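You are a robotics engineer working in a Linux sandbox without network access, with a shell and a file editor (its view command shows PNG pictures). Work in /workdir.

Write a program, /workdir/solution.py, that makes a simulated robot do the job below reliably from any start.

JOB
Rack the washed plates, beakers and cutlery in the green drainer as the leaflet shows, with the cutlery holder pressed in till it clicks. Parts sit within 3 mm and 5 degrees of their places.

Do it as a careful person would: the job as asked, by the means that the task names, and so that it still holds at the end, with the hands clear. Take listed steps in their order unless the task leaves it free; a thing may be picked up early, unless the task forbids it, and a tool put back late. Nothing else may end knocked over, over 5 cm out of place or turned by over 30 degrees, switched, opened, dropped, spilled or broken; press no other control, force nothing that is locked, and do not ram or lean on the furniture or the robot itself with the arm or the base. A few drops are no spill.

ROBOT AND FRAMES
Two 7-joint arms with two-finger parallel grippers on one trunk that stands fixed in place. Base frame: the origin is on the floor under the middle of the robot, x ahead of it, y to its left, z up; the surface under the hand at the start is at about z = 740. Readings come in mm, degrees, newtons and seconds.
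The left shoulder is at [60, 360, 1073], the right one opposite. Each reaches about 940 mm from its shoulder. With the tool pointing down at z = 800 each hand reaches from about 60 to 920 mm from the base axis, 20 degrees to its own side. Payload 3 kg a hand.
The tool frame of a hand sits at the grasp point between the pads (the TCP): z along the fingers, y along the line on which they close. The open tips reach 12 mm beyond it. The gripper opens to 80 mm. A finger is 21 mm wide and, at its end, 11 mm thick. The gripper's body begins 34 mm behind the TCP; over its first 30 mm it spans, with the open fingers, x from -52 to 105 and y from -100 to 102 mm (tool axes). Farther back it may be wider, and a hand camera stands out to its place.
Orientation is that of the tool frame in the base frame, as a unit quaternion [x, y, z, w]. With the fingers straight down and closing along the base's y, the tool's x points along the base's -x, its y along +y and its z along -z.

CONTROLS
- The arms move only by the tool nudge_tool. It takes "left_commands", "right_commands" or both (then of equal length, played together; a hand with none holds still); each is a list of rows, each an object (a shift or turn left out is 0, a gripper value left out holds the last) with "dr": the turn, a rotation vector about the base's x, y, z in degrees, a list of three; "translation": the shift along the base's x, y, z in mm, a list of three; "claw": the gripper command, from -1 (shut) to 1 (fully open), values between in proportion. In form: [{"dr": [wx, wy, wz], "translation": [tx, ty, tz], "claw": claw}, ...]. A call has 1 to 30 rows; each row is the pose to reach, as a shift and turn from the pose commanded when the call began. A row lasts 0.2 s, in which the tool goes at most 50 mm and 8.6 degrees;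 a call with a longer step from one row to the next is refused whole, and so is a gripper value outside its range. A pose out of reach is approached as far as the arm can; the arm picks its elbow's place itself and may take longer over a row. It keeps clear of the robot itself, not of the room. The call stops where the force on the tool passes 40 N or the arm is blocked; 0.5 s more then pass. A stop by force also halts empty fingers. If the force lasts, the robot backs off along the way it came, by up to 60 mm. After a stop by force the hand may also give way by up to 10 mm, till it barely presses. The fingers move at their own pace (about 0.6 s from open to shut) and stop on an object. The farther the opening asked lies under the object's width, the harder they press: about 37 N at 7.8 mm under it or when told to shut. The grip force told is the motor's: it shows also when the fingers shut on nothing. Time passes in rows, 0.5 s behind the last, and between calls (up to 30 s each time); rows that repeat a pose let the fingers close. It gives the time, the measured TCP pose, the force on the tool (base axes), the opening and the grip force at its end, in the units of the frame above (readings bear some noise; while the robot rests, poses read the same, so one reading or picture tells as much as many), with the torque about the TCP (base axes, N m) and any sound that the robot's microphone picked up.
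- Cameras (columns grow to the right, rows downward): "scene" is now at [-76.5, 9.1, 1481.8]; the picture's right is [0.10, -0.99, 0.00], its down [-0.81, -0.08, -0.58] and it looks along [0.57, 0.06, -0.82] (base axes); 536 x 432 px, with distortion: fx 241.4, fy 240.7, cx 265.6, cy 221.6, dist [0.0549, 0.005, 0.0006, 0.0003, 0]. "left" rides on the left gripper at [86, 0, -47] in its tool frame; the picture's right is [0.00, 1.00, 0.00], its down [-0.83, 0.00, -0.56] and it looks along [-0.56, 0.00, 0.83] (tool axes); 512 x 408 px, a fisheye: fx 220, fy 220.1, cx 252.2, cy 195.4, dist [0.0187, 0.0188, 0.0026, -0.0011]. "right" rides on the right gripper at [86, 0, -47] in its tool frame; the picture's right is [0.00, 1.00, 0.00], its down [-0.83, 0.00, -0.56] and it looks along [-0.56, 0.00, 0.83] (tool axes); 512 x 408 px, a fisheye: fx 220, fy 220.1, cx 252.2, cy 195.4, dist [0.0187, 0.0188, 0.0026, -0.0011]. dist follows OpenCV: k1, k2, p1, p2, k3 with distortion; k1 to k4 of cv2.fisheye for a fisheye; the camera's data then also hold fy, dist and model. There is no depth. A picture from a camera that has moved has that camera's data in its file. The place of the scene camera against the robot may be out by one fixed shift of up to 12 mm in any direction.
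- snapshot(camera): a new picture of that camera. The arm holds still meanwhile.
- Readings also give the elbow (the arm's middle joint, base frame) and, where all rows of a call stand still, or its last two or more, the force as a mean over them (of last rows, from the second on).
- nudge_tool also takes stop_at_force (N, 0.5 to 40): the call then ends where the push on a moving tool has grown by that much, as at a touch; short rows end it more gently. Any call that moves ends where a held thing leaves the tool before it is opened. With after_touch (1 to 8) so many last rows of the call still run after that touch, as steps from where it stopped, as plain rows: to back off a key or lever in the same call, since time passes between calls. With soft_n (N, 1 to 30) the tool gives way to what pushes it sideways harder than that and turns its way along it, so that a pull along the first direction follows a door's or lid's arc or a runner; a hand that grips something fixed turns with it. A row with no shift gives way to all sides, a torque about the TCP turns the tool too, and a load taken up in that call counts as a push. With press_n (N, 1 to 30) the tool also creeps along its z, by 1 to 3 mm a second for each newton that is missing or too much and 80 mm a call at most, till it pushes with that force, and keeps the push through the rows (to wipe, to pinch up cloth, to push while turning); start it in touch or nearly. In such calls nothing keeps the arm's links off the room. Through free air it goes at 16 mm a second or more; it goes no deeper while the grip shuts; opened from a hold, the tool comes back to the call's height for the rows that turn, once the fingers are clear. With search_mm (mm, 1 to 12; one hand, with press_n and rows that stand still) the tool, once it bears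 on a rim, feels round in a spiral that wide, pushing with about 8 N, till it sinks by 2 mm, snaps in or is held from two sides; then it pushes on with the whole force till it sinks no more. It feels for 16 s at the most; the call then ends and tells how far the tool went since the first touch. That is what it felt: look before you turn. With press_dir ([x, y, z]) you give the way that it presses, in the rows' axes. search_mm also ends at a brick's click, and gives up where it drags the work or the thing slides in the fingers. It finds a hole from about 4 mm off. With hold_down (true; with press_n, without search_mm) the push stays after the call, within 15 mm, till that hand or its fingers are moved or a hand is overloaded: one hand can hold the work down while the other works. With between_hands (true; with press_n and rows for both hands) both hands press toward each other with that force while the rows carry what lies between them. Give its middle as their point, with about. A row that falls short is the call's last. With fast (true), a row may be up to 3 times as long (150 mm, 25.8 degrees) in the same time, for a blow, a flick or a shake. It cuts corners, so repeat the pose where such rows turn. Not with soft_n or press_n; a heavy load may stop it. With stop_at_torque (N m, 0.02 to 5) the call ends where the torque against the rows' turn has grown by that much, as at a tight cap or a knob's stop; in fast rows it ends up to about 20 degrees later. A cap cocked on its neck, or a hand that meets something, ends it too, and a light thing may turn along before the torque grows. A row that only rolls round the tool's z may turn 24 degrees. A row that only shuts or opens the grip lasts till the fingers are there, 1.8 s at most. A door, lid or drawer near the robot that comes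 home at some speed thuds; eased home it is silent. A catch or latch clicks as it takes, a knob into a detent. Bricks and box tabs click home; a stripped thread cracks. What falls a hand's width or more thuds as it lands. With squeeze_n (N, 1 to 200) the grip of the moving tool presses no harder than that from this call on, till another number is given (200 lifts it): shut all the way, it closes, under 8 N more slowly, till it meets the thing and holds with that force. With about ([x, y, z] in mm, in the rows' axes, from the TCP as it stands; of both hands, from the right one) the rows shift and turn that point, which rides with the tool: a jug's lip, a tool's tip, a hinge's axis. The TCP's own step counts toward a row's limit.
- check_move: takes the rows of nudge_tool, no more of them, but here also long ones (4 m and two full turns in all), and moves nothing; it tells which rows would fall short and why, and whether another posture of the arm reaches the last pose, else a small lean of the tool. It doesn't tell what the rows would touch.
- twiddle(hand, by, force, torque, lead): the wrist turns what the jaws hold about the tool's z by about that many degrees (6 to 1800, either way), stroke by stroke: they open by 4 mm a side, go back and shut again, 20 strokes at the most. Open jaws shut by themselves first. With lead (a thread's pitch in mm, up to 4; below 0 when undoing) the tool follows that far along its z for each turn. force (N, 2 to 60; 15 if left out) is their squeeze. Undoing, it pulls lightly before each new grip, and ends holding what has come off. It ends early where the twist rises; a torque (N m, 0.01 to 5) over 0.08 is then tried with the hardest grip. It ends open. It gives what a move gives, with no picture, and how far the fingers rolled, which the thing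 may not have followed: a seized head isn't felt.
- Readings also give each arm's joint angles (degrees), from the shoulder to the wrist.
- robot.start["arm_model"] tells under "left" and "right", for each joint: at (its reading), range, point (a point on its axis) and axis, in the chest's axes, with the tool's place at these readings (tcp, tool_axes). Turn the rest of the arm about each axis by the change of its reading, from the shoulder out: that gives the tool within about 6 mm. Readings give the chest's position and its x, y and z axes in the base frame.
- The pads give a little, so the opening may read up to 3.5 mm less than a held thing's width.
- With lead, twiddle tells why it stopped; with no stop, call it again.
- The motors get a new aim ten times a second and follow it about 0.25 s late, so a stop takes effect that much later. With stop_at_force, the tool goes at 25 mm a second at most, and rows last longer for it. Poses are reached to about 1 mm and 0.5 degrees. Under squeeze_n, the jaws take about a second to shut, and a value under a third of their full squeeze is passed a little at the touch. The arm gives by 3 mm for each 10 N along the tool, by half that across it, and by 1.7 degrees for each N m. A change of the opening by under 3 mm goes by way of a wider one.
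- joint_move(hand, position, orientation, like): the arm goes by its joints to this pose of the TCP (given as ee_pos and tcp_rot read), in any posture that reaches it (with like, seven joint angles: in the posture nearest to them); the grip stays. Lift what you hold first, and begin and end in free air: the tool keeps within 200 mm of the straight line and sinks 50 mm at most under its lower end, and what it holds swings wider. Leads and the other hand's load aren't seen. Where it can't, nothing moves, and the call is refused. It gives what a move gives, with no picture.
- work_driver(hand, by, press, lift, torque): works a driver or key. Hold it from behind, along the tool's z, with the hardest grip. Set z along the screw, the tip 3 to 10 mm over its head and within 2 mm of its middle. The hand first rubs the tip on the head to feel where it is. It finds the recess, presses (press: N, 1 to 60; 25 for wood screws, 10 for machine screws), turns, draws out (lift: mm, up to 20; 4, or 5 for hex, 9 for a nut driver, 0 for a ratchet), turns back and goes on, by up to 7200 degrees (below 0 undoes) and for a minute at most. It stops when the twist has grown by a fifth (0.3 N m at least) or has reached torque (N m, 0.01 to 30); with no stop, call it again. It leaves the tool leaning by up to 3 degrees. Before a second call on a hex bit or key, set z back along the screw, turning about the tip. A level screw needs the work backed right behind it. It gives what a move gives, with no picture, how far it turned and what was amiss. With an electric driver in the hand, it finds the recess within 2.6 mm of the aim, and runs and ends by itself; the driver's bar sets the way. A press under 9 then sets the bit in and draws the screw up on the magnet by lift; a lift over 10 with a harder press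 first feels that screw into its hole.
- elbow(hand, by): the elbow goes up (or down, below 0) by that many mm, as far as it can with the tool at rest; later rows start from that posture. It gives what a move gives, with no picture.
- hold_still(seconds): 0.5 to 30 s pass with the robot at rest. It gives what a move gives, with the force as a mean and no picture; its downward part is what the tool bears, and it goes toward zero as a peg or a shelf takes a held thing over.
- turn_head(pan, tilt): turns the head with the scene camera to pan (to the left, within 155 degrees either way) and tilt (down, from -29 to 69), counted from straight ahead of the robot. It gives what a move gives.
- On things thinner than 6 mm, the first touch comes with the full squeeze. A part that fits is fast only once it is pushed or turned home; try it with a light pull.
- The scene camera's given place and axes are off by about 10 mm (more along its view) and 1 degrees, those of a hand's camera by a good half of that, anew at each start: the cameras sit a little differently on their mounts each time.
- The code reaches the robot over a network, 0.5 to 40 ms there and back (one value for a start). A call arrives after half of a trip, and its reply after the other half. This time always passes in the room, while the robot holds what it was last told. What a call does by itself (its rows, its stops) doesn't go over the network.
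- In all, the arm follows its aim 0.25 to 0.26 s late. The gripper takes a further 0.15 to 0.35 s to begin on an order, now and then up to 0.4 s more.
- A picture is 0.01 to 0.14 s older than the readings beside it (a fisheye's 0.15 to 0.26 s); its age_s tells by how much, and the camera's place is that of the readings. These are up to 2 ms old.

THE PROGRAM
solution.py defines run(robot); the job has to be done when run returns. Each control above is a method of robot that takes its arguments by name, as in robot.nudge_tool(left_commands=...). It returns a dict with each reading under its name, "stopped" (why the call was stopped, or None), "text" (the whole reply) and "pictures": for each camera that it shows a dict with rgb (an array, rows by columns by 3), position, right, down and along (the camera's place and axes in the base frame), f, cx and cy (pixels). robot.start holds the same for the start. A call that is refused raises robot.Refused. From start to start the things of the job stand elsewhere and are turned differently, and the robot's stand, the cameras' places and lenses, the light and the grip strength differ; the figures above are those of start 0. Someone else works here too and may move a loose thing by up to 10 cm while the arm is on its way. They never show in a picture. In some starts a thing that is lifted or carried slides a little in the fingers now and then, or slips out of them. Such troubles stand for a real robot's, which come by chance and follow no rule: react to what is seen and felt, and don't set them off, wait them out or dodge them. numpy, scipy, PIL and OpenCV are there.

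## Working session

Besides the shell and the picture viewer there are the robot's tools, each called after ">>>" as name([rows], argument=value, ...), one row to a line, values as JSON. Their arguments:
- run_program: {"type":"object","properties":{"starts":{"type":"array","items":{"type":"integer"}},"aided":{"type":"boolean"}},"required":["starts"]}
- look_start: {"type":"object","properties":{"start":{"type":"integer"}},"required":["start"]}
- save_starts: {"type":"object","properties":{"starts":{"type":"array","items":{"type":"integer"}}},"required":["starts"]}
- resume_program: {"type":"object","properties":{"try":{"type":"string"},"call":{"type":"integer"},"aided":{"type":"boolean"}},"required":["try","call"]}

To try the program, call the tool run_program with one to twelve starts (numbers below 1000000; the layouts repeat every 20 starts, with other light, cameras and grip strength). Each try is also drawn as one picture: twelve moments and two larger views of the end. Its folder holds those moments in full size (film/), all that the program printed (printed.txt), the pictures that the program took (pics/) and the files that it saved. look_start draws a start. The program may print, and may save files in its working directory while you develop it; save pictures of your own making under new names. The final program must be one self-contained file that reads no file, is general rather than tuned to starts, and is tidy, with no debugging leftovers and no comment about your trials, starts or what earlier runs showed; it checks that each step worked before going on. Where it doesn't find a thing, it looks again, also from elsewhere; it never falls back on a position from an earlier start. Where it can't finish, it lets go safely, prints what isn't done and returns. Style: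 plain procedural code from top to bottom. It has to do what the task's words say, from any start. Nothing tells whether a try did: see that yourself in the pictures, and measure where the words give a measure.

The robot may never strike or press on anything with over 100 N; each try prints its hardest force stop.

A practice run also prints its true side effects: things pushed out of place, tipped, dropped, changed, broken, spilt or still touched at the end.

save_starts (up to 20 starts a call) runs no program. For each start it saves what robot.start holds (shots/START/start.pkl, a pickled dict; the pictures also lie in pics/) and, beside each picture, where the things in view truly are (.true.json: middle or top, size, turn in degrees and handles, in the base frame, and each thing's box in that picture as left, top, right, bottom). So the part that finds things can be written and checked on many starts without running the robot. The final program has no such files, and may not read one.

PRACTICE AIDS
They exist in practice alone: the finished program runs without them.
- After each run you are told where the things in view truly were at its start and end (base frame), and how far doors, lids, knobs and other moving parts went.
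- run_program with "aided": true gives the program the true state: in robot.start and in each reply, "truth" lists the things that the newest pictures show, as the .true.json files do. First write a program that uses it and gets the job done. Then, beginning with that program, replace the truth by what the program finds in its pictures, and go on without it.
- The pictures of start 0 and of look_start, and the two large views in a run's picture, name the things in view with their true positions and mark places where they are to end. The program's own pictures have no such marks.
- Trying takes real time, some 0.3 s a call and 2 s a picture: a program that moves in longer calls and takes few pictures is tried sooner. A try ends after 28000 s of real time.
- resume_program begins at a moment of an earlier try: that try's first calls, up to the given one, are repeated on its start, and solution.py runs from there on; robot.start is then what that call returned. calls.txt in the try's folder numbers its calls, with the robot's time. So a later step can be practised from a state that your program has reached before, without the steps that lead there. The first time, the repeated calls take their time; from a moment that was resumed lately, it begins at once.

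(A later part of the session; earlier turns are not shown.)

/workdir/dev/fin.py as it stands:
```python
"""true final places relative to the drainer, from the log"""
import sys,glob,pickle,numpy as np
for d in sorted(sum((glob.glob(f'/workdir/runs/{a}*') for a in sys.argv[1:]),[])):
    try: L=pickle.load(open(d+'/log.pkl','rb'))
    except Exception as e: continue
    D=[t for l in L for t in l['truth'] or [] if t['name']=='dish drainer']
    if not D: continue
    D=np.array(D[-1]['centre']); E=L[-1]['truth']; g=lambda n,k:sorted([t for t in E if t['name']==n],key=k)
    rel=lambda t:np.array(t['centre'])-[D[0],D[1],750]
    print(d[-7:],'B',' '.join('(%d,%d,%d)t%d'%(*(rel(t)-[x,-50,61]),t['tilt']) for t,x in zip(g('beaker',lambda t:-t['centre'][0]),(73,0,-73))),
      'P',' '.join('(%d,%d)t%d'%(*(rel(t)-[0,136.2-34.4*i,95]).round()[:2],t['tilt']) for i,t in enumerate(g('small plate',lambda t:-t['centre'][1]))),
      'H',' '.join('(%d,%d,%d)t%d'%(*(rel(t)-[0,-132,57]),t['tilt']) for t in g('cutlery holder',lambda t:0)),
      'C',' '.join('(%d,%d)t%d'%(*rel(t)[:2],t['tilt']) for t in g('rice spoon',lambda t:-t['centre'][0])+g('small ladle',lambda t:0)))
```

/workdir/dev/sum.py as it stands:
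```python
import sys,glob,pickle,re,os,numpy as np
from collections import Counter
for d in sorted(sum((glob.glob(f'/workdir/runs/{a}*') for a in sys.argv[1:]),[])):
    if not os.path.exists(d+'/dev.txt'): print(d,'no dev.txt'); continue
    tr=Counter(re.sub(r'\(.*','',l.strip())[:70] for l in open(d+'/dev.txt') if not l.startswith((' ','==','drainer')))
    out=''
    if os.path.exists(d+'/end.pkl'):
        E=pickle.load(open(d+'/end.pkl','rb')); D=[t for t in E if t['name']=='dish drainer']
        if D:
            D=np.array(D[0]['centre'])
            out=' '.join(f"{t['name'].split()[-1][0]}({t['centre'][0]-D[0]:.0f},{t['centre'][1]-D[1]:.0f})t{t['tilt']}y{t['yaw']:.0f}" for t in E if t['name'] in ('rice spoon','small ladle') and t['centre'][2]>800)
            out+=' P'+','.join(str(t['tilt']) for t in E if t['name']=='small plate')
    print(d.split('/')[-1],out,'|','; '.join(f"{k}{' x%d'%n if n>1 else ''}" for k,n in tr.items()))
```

```bash
cd /workdir; python dev/sum.py 025 | cut -c1-420; python dev/fin.py 025; grep -h "?? check" runs/025*/dev.txt | sed 's/check [0-9]*//; s/[0-9.]* mm and [0-9.]* degrees//g; s/rows\? [0-9, -]*/row/g' | cut -c1-130 | sort | uniq -c | sort -rn | head -12
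```

```text
025_start100  | pink plate: it is no longer in its place; pink plate: it is no longer where it was x2; ladle: it is no longer where it was x2; ladle: the right hand fell short of its pose x7; Not done: ladle
025_start111  | yellow beaker: it slipped out of the fingers; far spoon: it has slid in the fingers; Everything is racked.
025_start118  | yellow beaker: the right hand fell short of its pose x3; right hand: joint_move was refused: it found no way there; nothing mov x4; right hand: the right hand fell short of its pose x2; review: the right hand fell short of its pose; Not done: yellow beaker, purple beaker, orange beaker, cutlery holder,
025_start119  | second lime plate: there is no way to take it x9; purple beaker: it slipped out of the fingers; purple beaker: it is no longer where it was; ladle: the right hand fell short of its pose x8; ladle: it is no longer where it was; Not done: second lime plate, ladle
025_start122  | yellow beaker: it is no longer in its place; near spoon: it is no longer where it was; ladle: the hand met something; Everything is racked.
025_start126  P86,86,86,86 | second lime plate: stopped in row 8  x2; second lime plate: the left hand fell short of its pose x4; left hand: the left hand fell short of its pose x4; left hand: joint_move was refused: it found no way there; nothing move x3; second lime plate: stopped in row 7 ; yellow beaker: it slipped out of the fingers; orange beaker: the right hand fell short of its pose x9; right hand: joint_move
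025_start128  | cutlery holder: it did not click; ladle: the hand met something; Everything is racked.
025_start130  | first lime plate: it is no longer where it was; second lime plate: there is no way to take it x9; ladle: the right hand fell short of its pose x9; right hand: the right hand fell short of its pose x9; Not done: second lime plate, ladle
tart100 B (0,0,0)t0 (2,0,0)t0 (-1,-2,0)t0 P (0,0)t86 (0,0)t86 (0,1)t86 (0,1)t86 H (0,-1,1)t2 C (45,-150)t15 (-44,-149)t10 (-135,-298)t90
tart111 B (3,2,0)t0 (1,-1,0)t0 (-1,-1,0)t0 P (0,0)t86 (0,0)t86 (0,1)t86 (0,1)t86 H (1,-1,1)t2 C (46,-150)t15 (-43,-150)t16 (2,-160)t15
tart118 B (158,-257,-30)t0 (223,31,-24)t54 (203,-428,-30)t0 P (0,0)t86 (0,0)t86 (0,1)t86 (0,1)t86 H (110,-231,-19)t0 C (-15,-280)t90 (-72,-280)t90 (-135,-297)t90
tart119 B (3,0,0)t0 (0,1,0)t0 (-2,1,0)t0 P (-135,170)t0 (0,34)t86 (0,35)t86 (0,1)t86 H (1,1,1)t0 C (45,-147)t13 (-43,-147)t13 (-135,-297)t90
tart122 B (0,0,0)t0 (0,0,0)t0 (0,1,0)t0 P (0,0)t86 (0,0)t86 (0,1)t86 (0,1)t86 H (1,0,1)t0 C (44,-148)t14 (-44,-148)t14 (1,-157)t14
tart126 B (-1,1,0)t0 (24,-32,249)t108 (74,-1,0)t0 P (0,0)t86 (0,0)t86 (0,1)t86 (0,1)t86 H (99,-213,-19)t0 C (-15,-280)t90 (-72,-280)t90 (-135,-298)t90
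tart128 B (1,0,0)t0 (1,-1,0)t0 (-1,-1,0)t0 P (0,0)t86 (0,-1)t86 (0,1)t86 (0,0)t86 H (0,-1,1)t1 C (45,-148)t12 (-42,-149)t14 (3,-158)t14
tart130 B (3,2,0)t0 (3,-1,0)t0 (-1,1,0)t0 P (-133,136)t0 (0,34)t86 (0,35)t86 (0,1)t86 H (-1,0,1)t1 C (43,-149)t12 (-45,-149)t11 (-135,-298)t90
    186    ??  right hand would fall short: row(row: the arm would meet the other arm
     79    ??  right hand would fall short: row(row: the arm would meet the other arm; s
     79    ??  left hand would fall short: row(row: the arm would meet the other arm; short b
     35    ??  right hand would fall short: row(row: the arm would meet the other arm; short
     18    ??  right hand would fall short: row(row: the arm would meet the other arm; sho
     16    ??  right hand would fall short: row(row: joint 7 at its end (1 is at the shoulder); short by ; another posture of t
     11    ??  left hand would fall short: row(row: joint 1, 7 at its end (1 is at the should
      8    ??  right hand would fall short: row(row: joint 7 at its end (1 is at the shoulder); short by ; another 
      7    ??  right hand would fall short: row(row: joint 7 at its end (1 is at the 
      6    ??  left hand would fall short: row(row: the arm would meet the other arm; shor
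      6    ??  left hand would fall short: row(row: joint 1 at its end (1 is at the shoulder)
      4    ??  right hand would fall short: row(row: the arm would meet the other arm; short by 
```

```bash
cd /workdir && ls && wc -l src/*.py && cat src/a_base.py src/b_shapes.py src/c_motion.py
```

```text
build.sh
dev
pics
runs
shots
solution.py
src
start0
   77 src/a_base.py
  159 src/b_shapes.py
  240 src/c_motion.py
  191 src/d_camera.py
  132 src/e_drainer.py
  145 src/f_parts.py
  156 src/g_cutlery.py
  102 src/h_find.py
  246 src/i_plan.py
  162 src/j_skills.py
  181 src/k_job.py
 1791 total
"""Racks the plates, beakers and cutlery in the green drainer, as its leaflet shows.

Lengths are in mm, angles in degrees. A pose is a 4 x 4 matrix in the base frame.
A step that goes wrong raises RuntimeError; the part is then found afresh and tried again.
"""
from functools import cache
from itertools import islice, product, tee
from math import acos, atan2, cos, hypot, sin

import cv2
import numpy as np
from scipy.fft import fft2, ifft2
from scipy.linalg import inv
from scipy.ndimage import gaussian_filter1d, map_coordinates, maximum_filter
from scipy.optimize import least_squares
from scipy.spatial import ConvexHull
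from scipy.spatial.transform import Rotation

STATE = {}  # the robot, its latest readings and what is known of the scene


# ---------------------------------------------------------------- poses

X, Y, Z = np.eye(3)


def unit(v):
    return v / (np.linalg.norm(v, axis=-1, keepdims=True) + 1e-12)


def shift(*v):
    T = np.eye(4)
    T[:3, 3] = np.hstack(v)
    return T


def turn(axis, degrees=1.0):
    T = np.eye(4)
    T[:3, :3] = Rotation.from_rotvec(np.multiply(axis, degrees), degrees=True).as_matrix()
    return T


def frame(origin, z, x):
    """The pose at origin with that z axis and its x axis as near to x as can be."""
    z = unit(z)
    y = unit(np.cross(z, x))
    T = shift(origin)
    T[:3, :3] = np.column_stack([np.cross(y, z), y, z])
    return T


def apply(T, points):
    return np.asarray(points) @ T[:3, :3].T + T[:3, 3]


def moved(T, step):
    """T shifted by step[:3] and turned about its own origin by step[3:], in base axes."""
    return shift(T[:3, 3] + step[:3]) @ turn(step[3:]) @ shift(-T[:3, 3]) @ T


def difference(A, B):
    """The step that takes pose A to pose B."""
    spin = Rotation.from_matrix(B[:3, :3] @ A[:3, :3].T).as_rotvec(degrees=True)
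    return np.r_[B[:3, 3] - A[:3, 3], spin]


def angle(a, b):
    return np.degrees(np.arccos(np.clip(unit(a) @ unit(b), -1, 1)))


def bearing(v):
    return np.degrees(np.arctan2(v[1], v[0]))


def near_to(degrees, middle):
    return middle + (degrees - middle + 180) % 360 - 180


# ---------------------------------------------------------------- shapes

def line(a, b, spacing=5):
    count = int(np.ceil(np.linalg.norm(np.subtract(b, a)) / spacing)) + 1
    return np.linspace(a, b, count)


def ring(radius, height, count):
    a = np.arange(count) * 2 * np.pi / count
    return np.column_stack([radius * np.cos(a), radius * np.sin(a), np.full(count, height)])


def lathe(profile, count):
    """Points on the surface that a (radius, height) profile sweeps round the z axis."""
    section = np.vstack([line(a, b, 7) for a, b in zip(profile, profile[1:])])
    return np.vstack([ring(r, z, count) for r, z in np.unique(section, axis=0)])


def sheet(a, b, c, spacing=8):
    """Points on the parallelogram with corner a and its neighbours b and c."""
    return (line(a, b, spacing)[:, None] + line(a, c, spacing) - a).reshape(-1, 3)


def cutlery_outlines(length, bowl_length, bowl_width, _):
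    """Round the handle, which rises along z from the origin, and round the rim of the bowl."""
    side = line([3.3, 0, length - bowl_length - 4], [4.2, 0, 0], 4)
    rim = ring(1, 0, 40)[:, [0, 2, 1]] * [bowl_width / 2, 0, bowl_length / 2]
    return np.vstack([side, side[::-1] * [-1, 1, 1]]), rim + (length - bowl_length / 2) * Z


def cutlery_pieces(kind):
    """The handle, and the bowl with its hollow toward +y."""
    length, bowl_length, bowl_width, depth = CUTLERY[kind]
    dome = lathe(ring(1, 0, 28)[:8, :2], 32)[:, [0, 2, 1]] * [bowl_width / 2, -depth, bowl_length / 2]
    handle = np.vstack([OUTLINES[kind][0] + side * Y for side in (0, -2)])
    return [handle, dome + (length - bowl_length / 2) * Z]


def holder_pieces():
    cup = lathe([(11, -31.5), (16.7, 36.8), (16, 37.5)], 32)
    base = np.vstack([sheet([-64, -17, z], [64, -17, z], [-64, 17, z]) for z in (-37.5, -32)])
    web = np.vstack([sheet([-44, y, -32], [44, y, -32], [-44, y, 17.5]) for y in (-1.5, 1.5)])
    return [cup + x * X for x in CUPS] + [base, web]


def hull(points):
    return points[ConvexHull(points).vertices]


def drainer_shape():
    corners = [(-120, -165, 38), (120, -165, 38), (120, 165, 38), (-120, 165, 38)]
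    rim = [sheet(a, b, np.multiply(a, [1, 1, 0])) for a, b in zip(corners, corners[1:] + corners)]
    floor = sheet([-120, -165, 20], [120, -165, 20], [-120, 165, 20], 12)
    dividers = [sheet([-72, y, 20], [72, y, 20], [-72, y, 88]) for y in DIVIDERS]
    pegs = [lathe([(24, 20), (6, 80)], 12) + [x, PEG_ROW, 0] for x in (-73, 0, 73)]
    rests = [line([-92, -225, 7], [5, -225, 7]), line([-157, -226, 19], [-113, -226, 19])]
    return np.vstack(rim + [floor] + dividers + pegs + rests)


def leaflet_shape():
    """A leaning card and its prop; the origin is the middle of the card's foot."""
    return np.vstack([sheet([x, -214, 0], [x, 214, 0], [134, -214, 265], 9) for x in (0, 193)])


# The drainer's frame lies under its middle, on the board, with the plate slots toward +y.
DIVIDERS = 151.7 - 34.4 * np.arange(5)
PEG_ROW, SOCKET_ROW, FLOOR, BOARD_THICKNESS = -50, -132, 20, 10
CUPS = (44.5, 0, -44.5)
# The board, the drainer's floor and the two cutlery rests: middle, half sizes and height.
LEVELS = [(0, 65, 180, 485, 0), (0, 0, 115, 160, FLOOR), (-43.5, -225, 49, 4, 8),
          (-135, -226, 22, 4, 19)]

# Plates have z toward the hollow, beakers toward the closed end, the holder toward the mouths.
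CUTLERY = {"spoon": (150, 47, 33, 10), "ladle": (185, 48, 48, 21)}
OUTLINES = {kind: cutlery_outlines(*sizes) for kind, sizes in CUTLERY.items()}
PIECES = {
    "plate": [lathe([(0, -13), (42, -13), (56, 6)], 64), lathe([(56, 6), (75, 10.5), (75, 12.5)], 64)],
    "beaker": [lathe([(29, -41), (29, -39), (23.4, 39.5), (22, 41), (0, 41)], 40)],
    "holder": holder_pieces(),
    "spoon": cutlery_pieces("spoon"),
    "ladle": cutlery_pieces("ladle"),
    "drainer": [drainer_shape()],
    "leaflet": [leaflet_shape()],
}
SHAPES = {kind: np.vstack(pieces) for kind, pieces in PIECES.items()}
HULLS = {kind: [hull(piece) for piece in pieces] for kind, pieces in PIECES.items()}

# The leaflet's steps in their order: each part's kind, colour and place in the drainer's frame.
PARTS = {
    "first lime plate": ("plate", "lime", shift(0, 136.2, 95) @ turn(X, 87)),
    "blue plate": ("plate", "blue", shift(0, 101.8, 95) @ turn(X, 87)),
    "second lime plate": ("plate", "lime", shift(0, 67.4, 95) @ turn(X, 87)),
    "pink plate": ("plate", "pink", shift(0, 33.0, 95) @ turn(X, 87)),
    "yellow beaker": ("beaker", "yellow", shift(73, PEG_ROW, FLOOR + 41)),
    "purple beaker": ("beaker", "purple", shift(0, PEG_ROW, FLOOR + 41)),
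    "orange beaker": ("beaker", "orange", shift(-73, PEG_ROW, FLOOR + 41)),
    "cutlery holder": ("holder", "teal", shift(0, SOCKET_ROW, FLOOR + 37.5)),
    "far spoon": ("spoon", None, shift(CUPS[0], SOCKET_ROW + 2.5, FLOOR + 6) @ turn(X, 10.3)),
    "near spoon": ("spoon", None, shift(CUPS[2], SOCKET_ROW + 2.5, FLOOR + 6) @ turn(X, 10.3)),
    "ladle": ("ladle", None, shift(CUPS[1], SOCKET_ROW + 2.5, FLOOR + 6) @ turn(X, 10.3)),
}

DOWN, HALF_TURN = turn(Y, 180), turn(Z, 180)
CAMERA_MOUNT = frame([86, 0, -47], np.array([-0.562, 0, 0.827]), Y)


@cache
def hand_boxes(opening):
    """The hand as boxes in the tool frame, each a pose and half sizes; the fingers come first."""
    finger = [(shift(0, 6, 2.5), (10.5, 6, 9.5)), (shift(0, 12, -8) @ turn(X, 25), (10.5, 6, 16)),
              (shift(0, 19, -27), (10.5, 9, 7))]
    boxes = [(side @ shift(0, opening / 2, 0) @ T, half) for T, half in finger
             for side in (np.eye(4), HALF_TURN)]
    return boxes + [(shift(0, 0, -72), (29, 104, 40)), (shift(-41, 0, -62), (12, 21, 21)),
                    (CAMERA_MOUNT @ shift(0, 4, -20), (16, 15, 15)),
                    (shift(55, 0, -83), (26, 6, 15)), (shift(0, 0, -135), (16, 100, 23)),
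                    (shift(0, 0, -186), (44, 44, 74))]


def box_points(boxes):
    """The corners of the boxes, and the middles of their edges and faces."""
    cube = np.mgrid[-1:2, -1:2, -1:2].reshape(3, -1).T
    return np.vstack([apply(T, cube * half) for T, half in boxes])


def box_distance(boxes, points):
    """How far each point lies outside the boxes; below zero inside."""
    gaps = np.array([np.abs(apply(inv(T), points)) - half for T, half in boxes])
    return (np.linalg.norm(np.maximum(gaps, 0), axis=2) + np.minimum(gaps.max(2), 0)).min(0)


def ground(points):
    """The height of the drainer's floor, the cutlery rests, the board or the table under points."""
    local = apply(inv(STATE["drainer"]), points)
    heights = -BOARD_THICKNESS
    for x, y, half_x, half_y, height in LEVELS:
        over = (np.abs(local[..., 0] - x) < half_x) & (np.abs(local[..., 1] - y) < half_y)
        heights = np.where(over, height, heights)
    return STATE["drainer"][2, 3] + heights


def obstacles(without=None):
    """Points on everything that is known to stand on the table."""
    return np.vstack([np.zeros((0, 3))] + [
        apply(T, SHAPES[kind]) for name, (kind, T) in STATE["things"].items() if name != without])


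def clearance(tool, boxes, points):
    """The least gap from the boxes, with the tool at that pose, to the points; 30 at the most."""
    corners = apply(tool, box_points(boxes))
    close = np.all((points > corners.min(0) - 30) & (points < corners.max(0) + 30), axis=1)
    return box_distance(boxes, apply(inv(tool), points[close])).min(initial=30)


def height_over_ground(tool, boxes):
    corners = apply(tool, box_points(boxes))
    return (corners[:, 2] - ground(corners)).min()


# ---------------------------------------------------------------- motion

SIDE = {"left": 1, "right": -1}
OTHER = {"left": "right", "right": "left"}


def call(control, **arguments):
    """Runs a control of the robot and keeps its readings."""
    robot = STATE["robot"]
    try:
        reply = getattr(robot, control)(**arguments)
    except robot.Refused as refusal:
        raise RuntimeError(f"{control} was refused: {refusal}")
    STATE["readings"].update(reply)
    return reply


def reading(hand, name):
    return np.array(STATE["readings"][f"{hand}_{name}"], float)


def tool_pose(hand):
    T = shift(reading(hand, "ee_pos"))
    T[:3, :3] = Rotation.from_quat(reading(hand, "tcp_rot")).as_matrix()
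    return T


def shoulder(hand):
    return np.array(STATE["readings"]["chest position"]) + [60, 360 * SIDE[hand], 0]


def posture(hand, T):
    """With the elbow up: the wrist's place from the shoulder, its bend and the hand's roll."""
    x, y, z = T[:3, :3].T
    flange = T[:3, 3] - 207 * z - shoulder(hand)
    forearm = flange * [1, 1, 0]
    ahead = unit(Z * (z @ flange) - flange * z[2])
    for _ in range(6):
        outward = forearm - z * (forearm @ z)
        outward = outward / (hypot(*outward) + 1e-9)
        outward -= 2 * min(outward @ ahead, 0) * ahead
        wrist = flange - 88 * outward
        span, radius = hypot(*wrist), hypot(*wrist[:2])
        sag = acos(min((span ** 2 + 393 ** 2 - 327 ** 2) / (2 * span * 393), 1))
        slope = atan2(wrist[2], radius) - sag - 0.211
        forearm = np.array([*(cos(slope) / radius * wrist[:2]), sin(slope)])
    return wrist, angle(forearm, z), near_to(bearing([-outward @ x, -outward @ y]), -45 * SIDE[hand])


def comfort(hand, T):
    """How far a tool pose is from the arm's limits, roughly in mm; below zero out of reach."""
    wrist, bend, roll = posture(hand, T)
    span = np.linalg.norm(wrist)
    return min(712 - span, span - 215, wrist[0] - 60, 3 * (140 - bend),
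               3 * (156 - abs(roll + 45 * SIDE[hand])))


def to_key(hand, T):
    """A pose as radius and bearing round the shoulder, height, lean and unwound yaw."""
    offset = T[:3, 3] - shoulder(hand)
    lean = unit(np.cross(-Z, T[:3, 2])) * angle(-Z, T[:3, 2])
    wrist, _, roll = posture(hand, T)
    yaw = near_to(bearing((turn(-lean) @ T @ DOWN)[:3, 0]), roll + bearing(wrist))
    return np.r_[np.hypot(*offset[:2]), bearing(offset), T[2, 3], lean[:2], yaw]


def from_key(hand, key):
    place = apply(turn(Z, key[1]), [key[0], 0, key[2]]) + shoulder(hand) * [1, 1, 0]
    return shift(place) @ turn([key[3], key[4], 0]) @ turn(Z, key[5]) @ DOWN


def swing(hand, start, goal, count=12):
    """Poses from start to goal along an arc round the shoulder."""
    keys = np.linspace(to_key(hand, start), to_key(hand, goal), count)
    return [from_key(hand, key) for key in keys]


def keep_out(hand, T):
    """The pose, pushed outward if it would bring the wrist too close to the shoulder."""
    for _ in range(3):
        wrist = posture(hand, T)[0]
        lack = np.sqrt(max(222 ** 2 - wrist[2] ** 2, 150 ** 2)) - np.hypot(*wrist[:2])
        T = shift(max(lack, 0) * unit(wrist * [1, 1, 0])) @ T
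    return T


def send(hand, rows, **options):
    """One call of nudge_tool. Gives the reason why it ended early, if it did."""
    reply = call("nudge_tool", **{hand + "_commands": rows}, **options)
    return reply["stopped"] or "out of reach" * ("out of reach" in reply["text"])


def rows_to(hand, poses):
    """The poses as rows of nudge_tool."""
    steps = [difference(tool_pose(hand), T).tolist() for T in poses]
    return [{"translation": step[:3], "dr": step[3:]} for step in steps]


def can_follow(hand, poses):
    """Asks the robot whether its arm gets through the poses from its present posture."""
    try:
        reply = call("check_move", **{hand + "_commands": rows_to(hand, poses)})
    except RuntimeError:
        return False
    return "every row is in reach" in reply["text"]


def paced(way, step):
    """Poses along the way, about a step apart and closer at both ends."""
    legs = np.array([difference(a, b) for a, b in zip(way, way[1:])])
    rows_for = np.maximum(np.linalg.norm(legs[:, :3], axis=1) / step,
                          np.linalg.norm(legs[:, 3:], axis=1) / min(7, step / 3)) + 1e-6
    marks = np.r_[0, np.cumsum(rows_for)]
    count = int(np.ceil(marks[-1])) + (marks[-1] > 1)
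    pace = np.minimum(np.minimum(np.arange(count) + 1, count - np.arange(count)), 2)
    progress = np.interp(np.cumsum(pace) / pace.sum() * marks[-1], marks, np.arange(len(way)))
    leg = np.minimum(progress.astype(int), len(legs) - 1)
    return [moved(way[i], legs[i] * (p - i)) for i, p in zip(leg, progress)]


def follow(hand, way, step=40, opening=None, rest=1, **options):
    """Moves through the poses, easing in and out. Tells whether a touch ended the move."""
    goal, claw = way[-1], {} if opening is None else {"claw": opening / 40 - 1}
    for _ in range(6):
        way = paced([tool_pose(hand)] + way, step) + [goal] * rest
        why = send(hand, [row | claw for row in rows_to(hand, way[:30])], **options)
        if "as much as was asked" in why:
            return True
        gaps = [np.linalg.norm(difference(tool_pose(hand), T)) for T in way[:30]]
        if "left the tool" in why:
            set_opening(hand, 0)
            check_grip(hand)
        elif why and why != "out of reach":
            raise RuntimeError(why)
        way = way[np.argmin(gaps) + 1 if why else 30:]
        if len(way) <= rest:
            break
    if np.linalg.norm(difference(tool_pose(hand), goal)) > 10:
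        STATE["tangled"].add(hand)
        raise RuntimeError(f"the {hand} hand fell short of its pose")
    return False


def settle(hand, goal):
    """Takes out what a move has left over."""
    for _ in range(4):
        error = difference(tool_pose(hand), goal)
        if np.linalg.norm(error[:3]) < 0.8 and np.linalg.norm(error[3:]) < 0.4:
            return
        follow(hand, [goal])


def set_opening(hand, opening, **options):
    """Moves the fingers alone, and gives the opening that they reach."""
    for _ in range(3):
        if not send(hand, [{"claw": min(opening / 40 - 1, 1.0)}], **options):
            break
    return float(reading(hand, "grip_width"))


def check_grip(hand):
    if reading(hand, "grip_width") < 1.6:
        STATE["held"][hand] = None
        raise RuntimeError("it slipped out of the fingers")


def headroom(poses, load):
    """For each pose, the gap down to what stands or may stand under the hand and its load."""
    body = box_points(hand_boxes(80))
    if load:
        body = np.vstack([body, apply(load["pose"], SHAPES[PARTS[load["name"]][0]])])
    heights = np.full((200, 240), STATE["drainer"][2, 3] + 85, np.float32)

    def cells(points):
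        return tuple(np.clip(points[:, :2] / 10 + [50, 120], 0, [199, 239]).astype(int).T)

    points = obstacles()
    np.maximum.at(heights, cells(points), points[:, 2])
    heights = cv2.dilate(heights, cv2.getStructuringElement(cv2.MORPH_ELLIPSE, (7, 7)))
    swept = [apply(T, body) for T in poses]
    return np.array([(p[:, 2] - heights[cells(p)]).min() for p in swept])


def route(hand, start, goal, load=None):
    """Poses that go up, across over everything that stands in the way, and down to the goal."""
    across = [keep_out(hand, T) for T in swing(hand, start, goal, 25)]
    needed = np.array([T[2, 3] for T in across]) + np.maximum(25 - headroom(across, load), 0)
    heights = np.minimum(np.maximum.accumulate(needed), np.maximum.accumulate(needed[::-1])[::-1])
    across = [shift(0, 0, z - T[2, 3]) @ T for z, T in zip(heights, across)]
    way = swing(hand, start, across[0], 5)[1:] + across + swing(hand, across[-1], goal, 5)[1:-1]
    return [keep_out(hand, T) for T in way] + [goal]


def travel(hand, goal, opening=None):
    """Brings the hand to the goal, with the other one out of its way."""
    if np.linalg.norm(difference(goal, rest_pose(hand))) > 1:
        park(OTHER[hand])
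    follow(hand, route(hand, tool_pose(hand), goal, STATE["held"][hand]), opening=opening, rest=2)
    raise_elbow(hand)


def raise_elbow(hand):
    """Brings back the upright posture that the choice of poses counts on."""
    if abs(reading(hand, "joint angles")[2]) > 40:
        call("elbow", hand=hand, by=300)
    if abs(reading(hand, "joint angles")[2]) > 90:
        STATE["tangled"].add(hand)


def rest_pose(hand):
    return from_key(hand, [400, 40 * SIDE[hand], 1080, 0, 0, 0])


def park(hand):
    """Takes the hand up to its own side, out of the other arm's way."""
    if np.linalg.norm(difference(tool_pose(hand), rest_pose(hand))) > 20:
        travel(hand, rest_pose(hand))


def untangle(hand):
    """Brings an arm that has run into its limits back to its rest posture, high over the table."""
    STATE["tangled"].discard(hand)
    rise, rest = np.clip(1100 - tool_pose(hand)[2, 3], 1, 400), rest_pose(hand)
    try:
        send(hand, [{"translation": [0, 0, up]} for up in np.linspace(0, rise, 14)[1:]])
        call("joint_move", hand=hand, position=rest[:3, 3].tolist(),
             orientation=Rotation.from_matrix(rest[:3, :3]).as_quat().tolist(),
             like=[-40, -26, 0, 144, 0, 62, -40])
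    except RuntimeError as trouble:
        print(f"{hand} hand: {trouble}")


def is_free(hand, tool, opening, points, margin):
    """Whether the hand can take that pose, clear of the points and the ground."""
    boxes = hand_boxes(opening)
    return (comfort(hand, tool) > 0 and height_over_ground(tool, boxes[:6]) > 0.5
            and height_over_ground(tool, boxes[6:]) > min(margin, 5)
            and clearance(tool, boxes, points) > margin)
```

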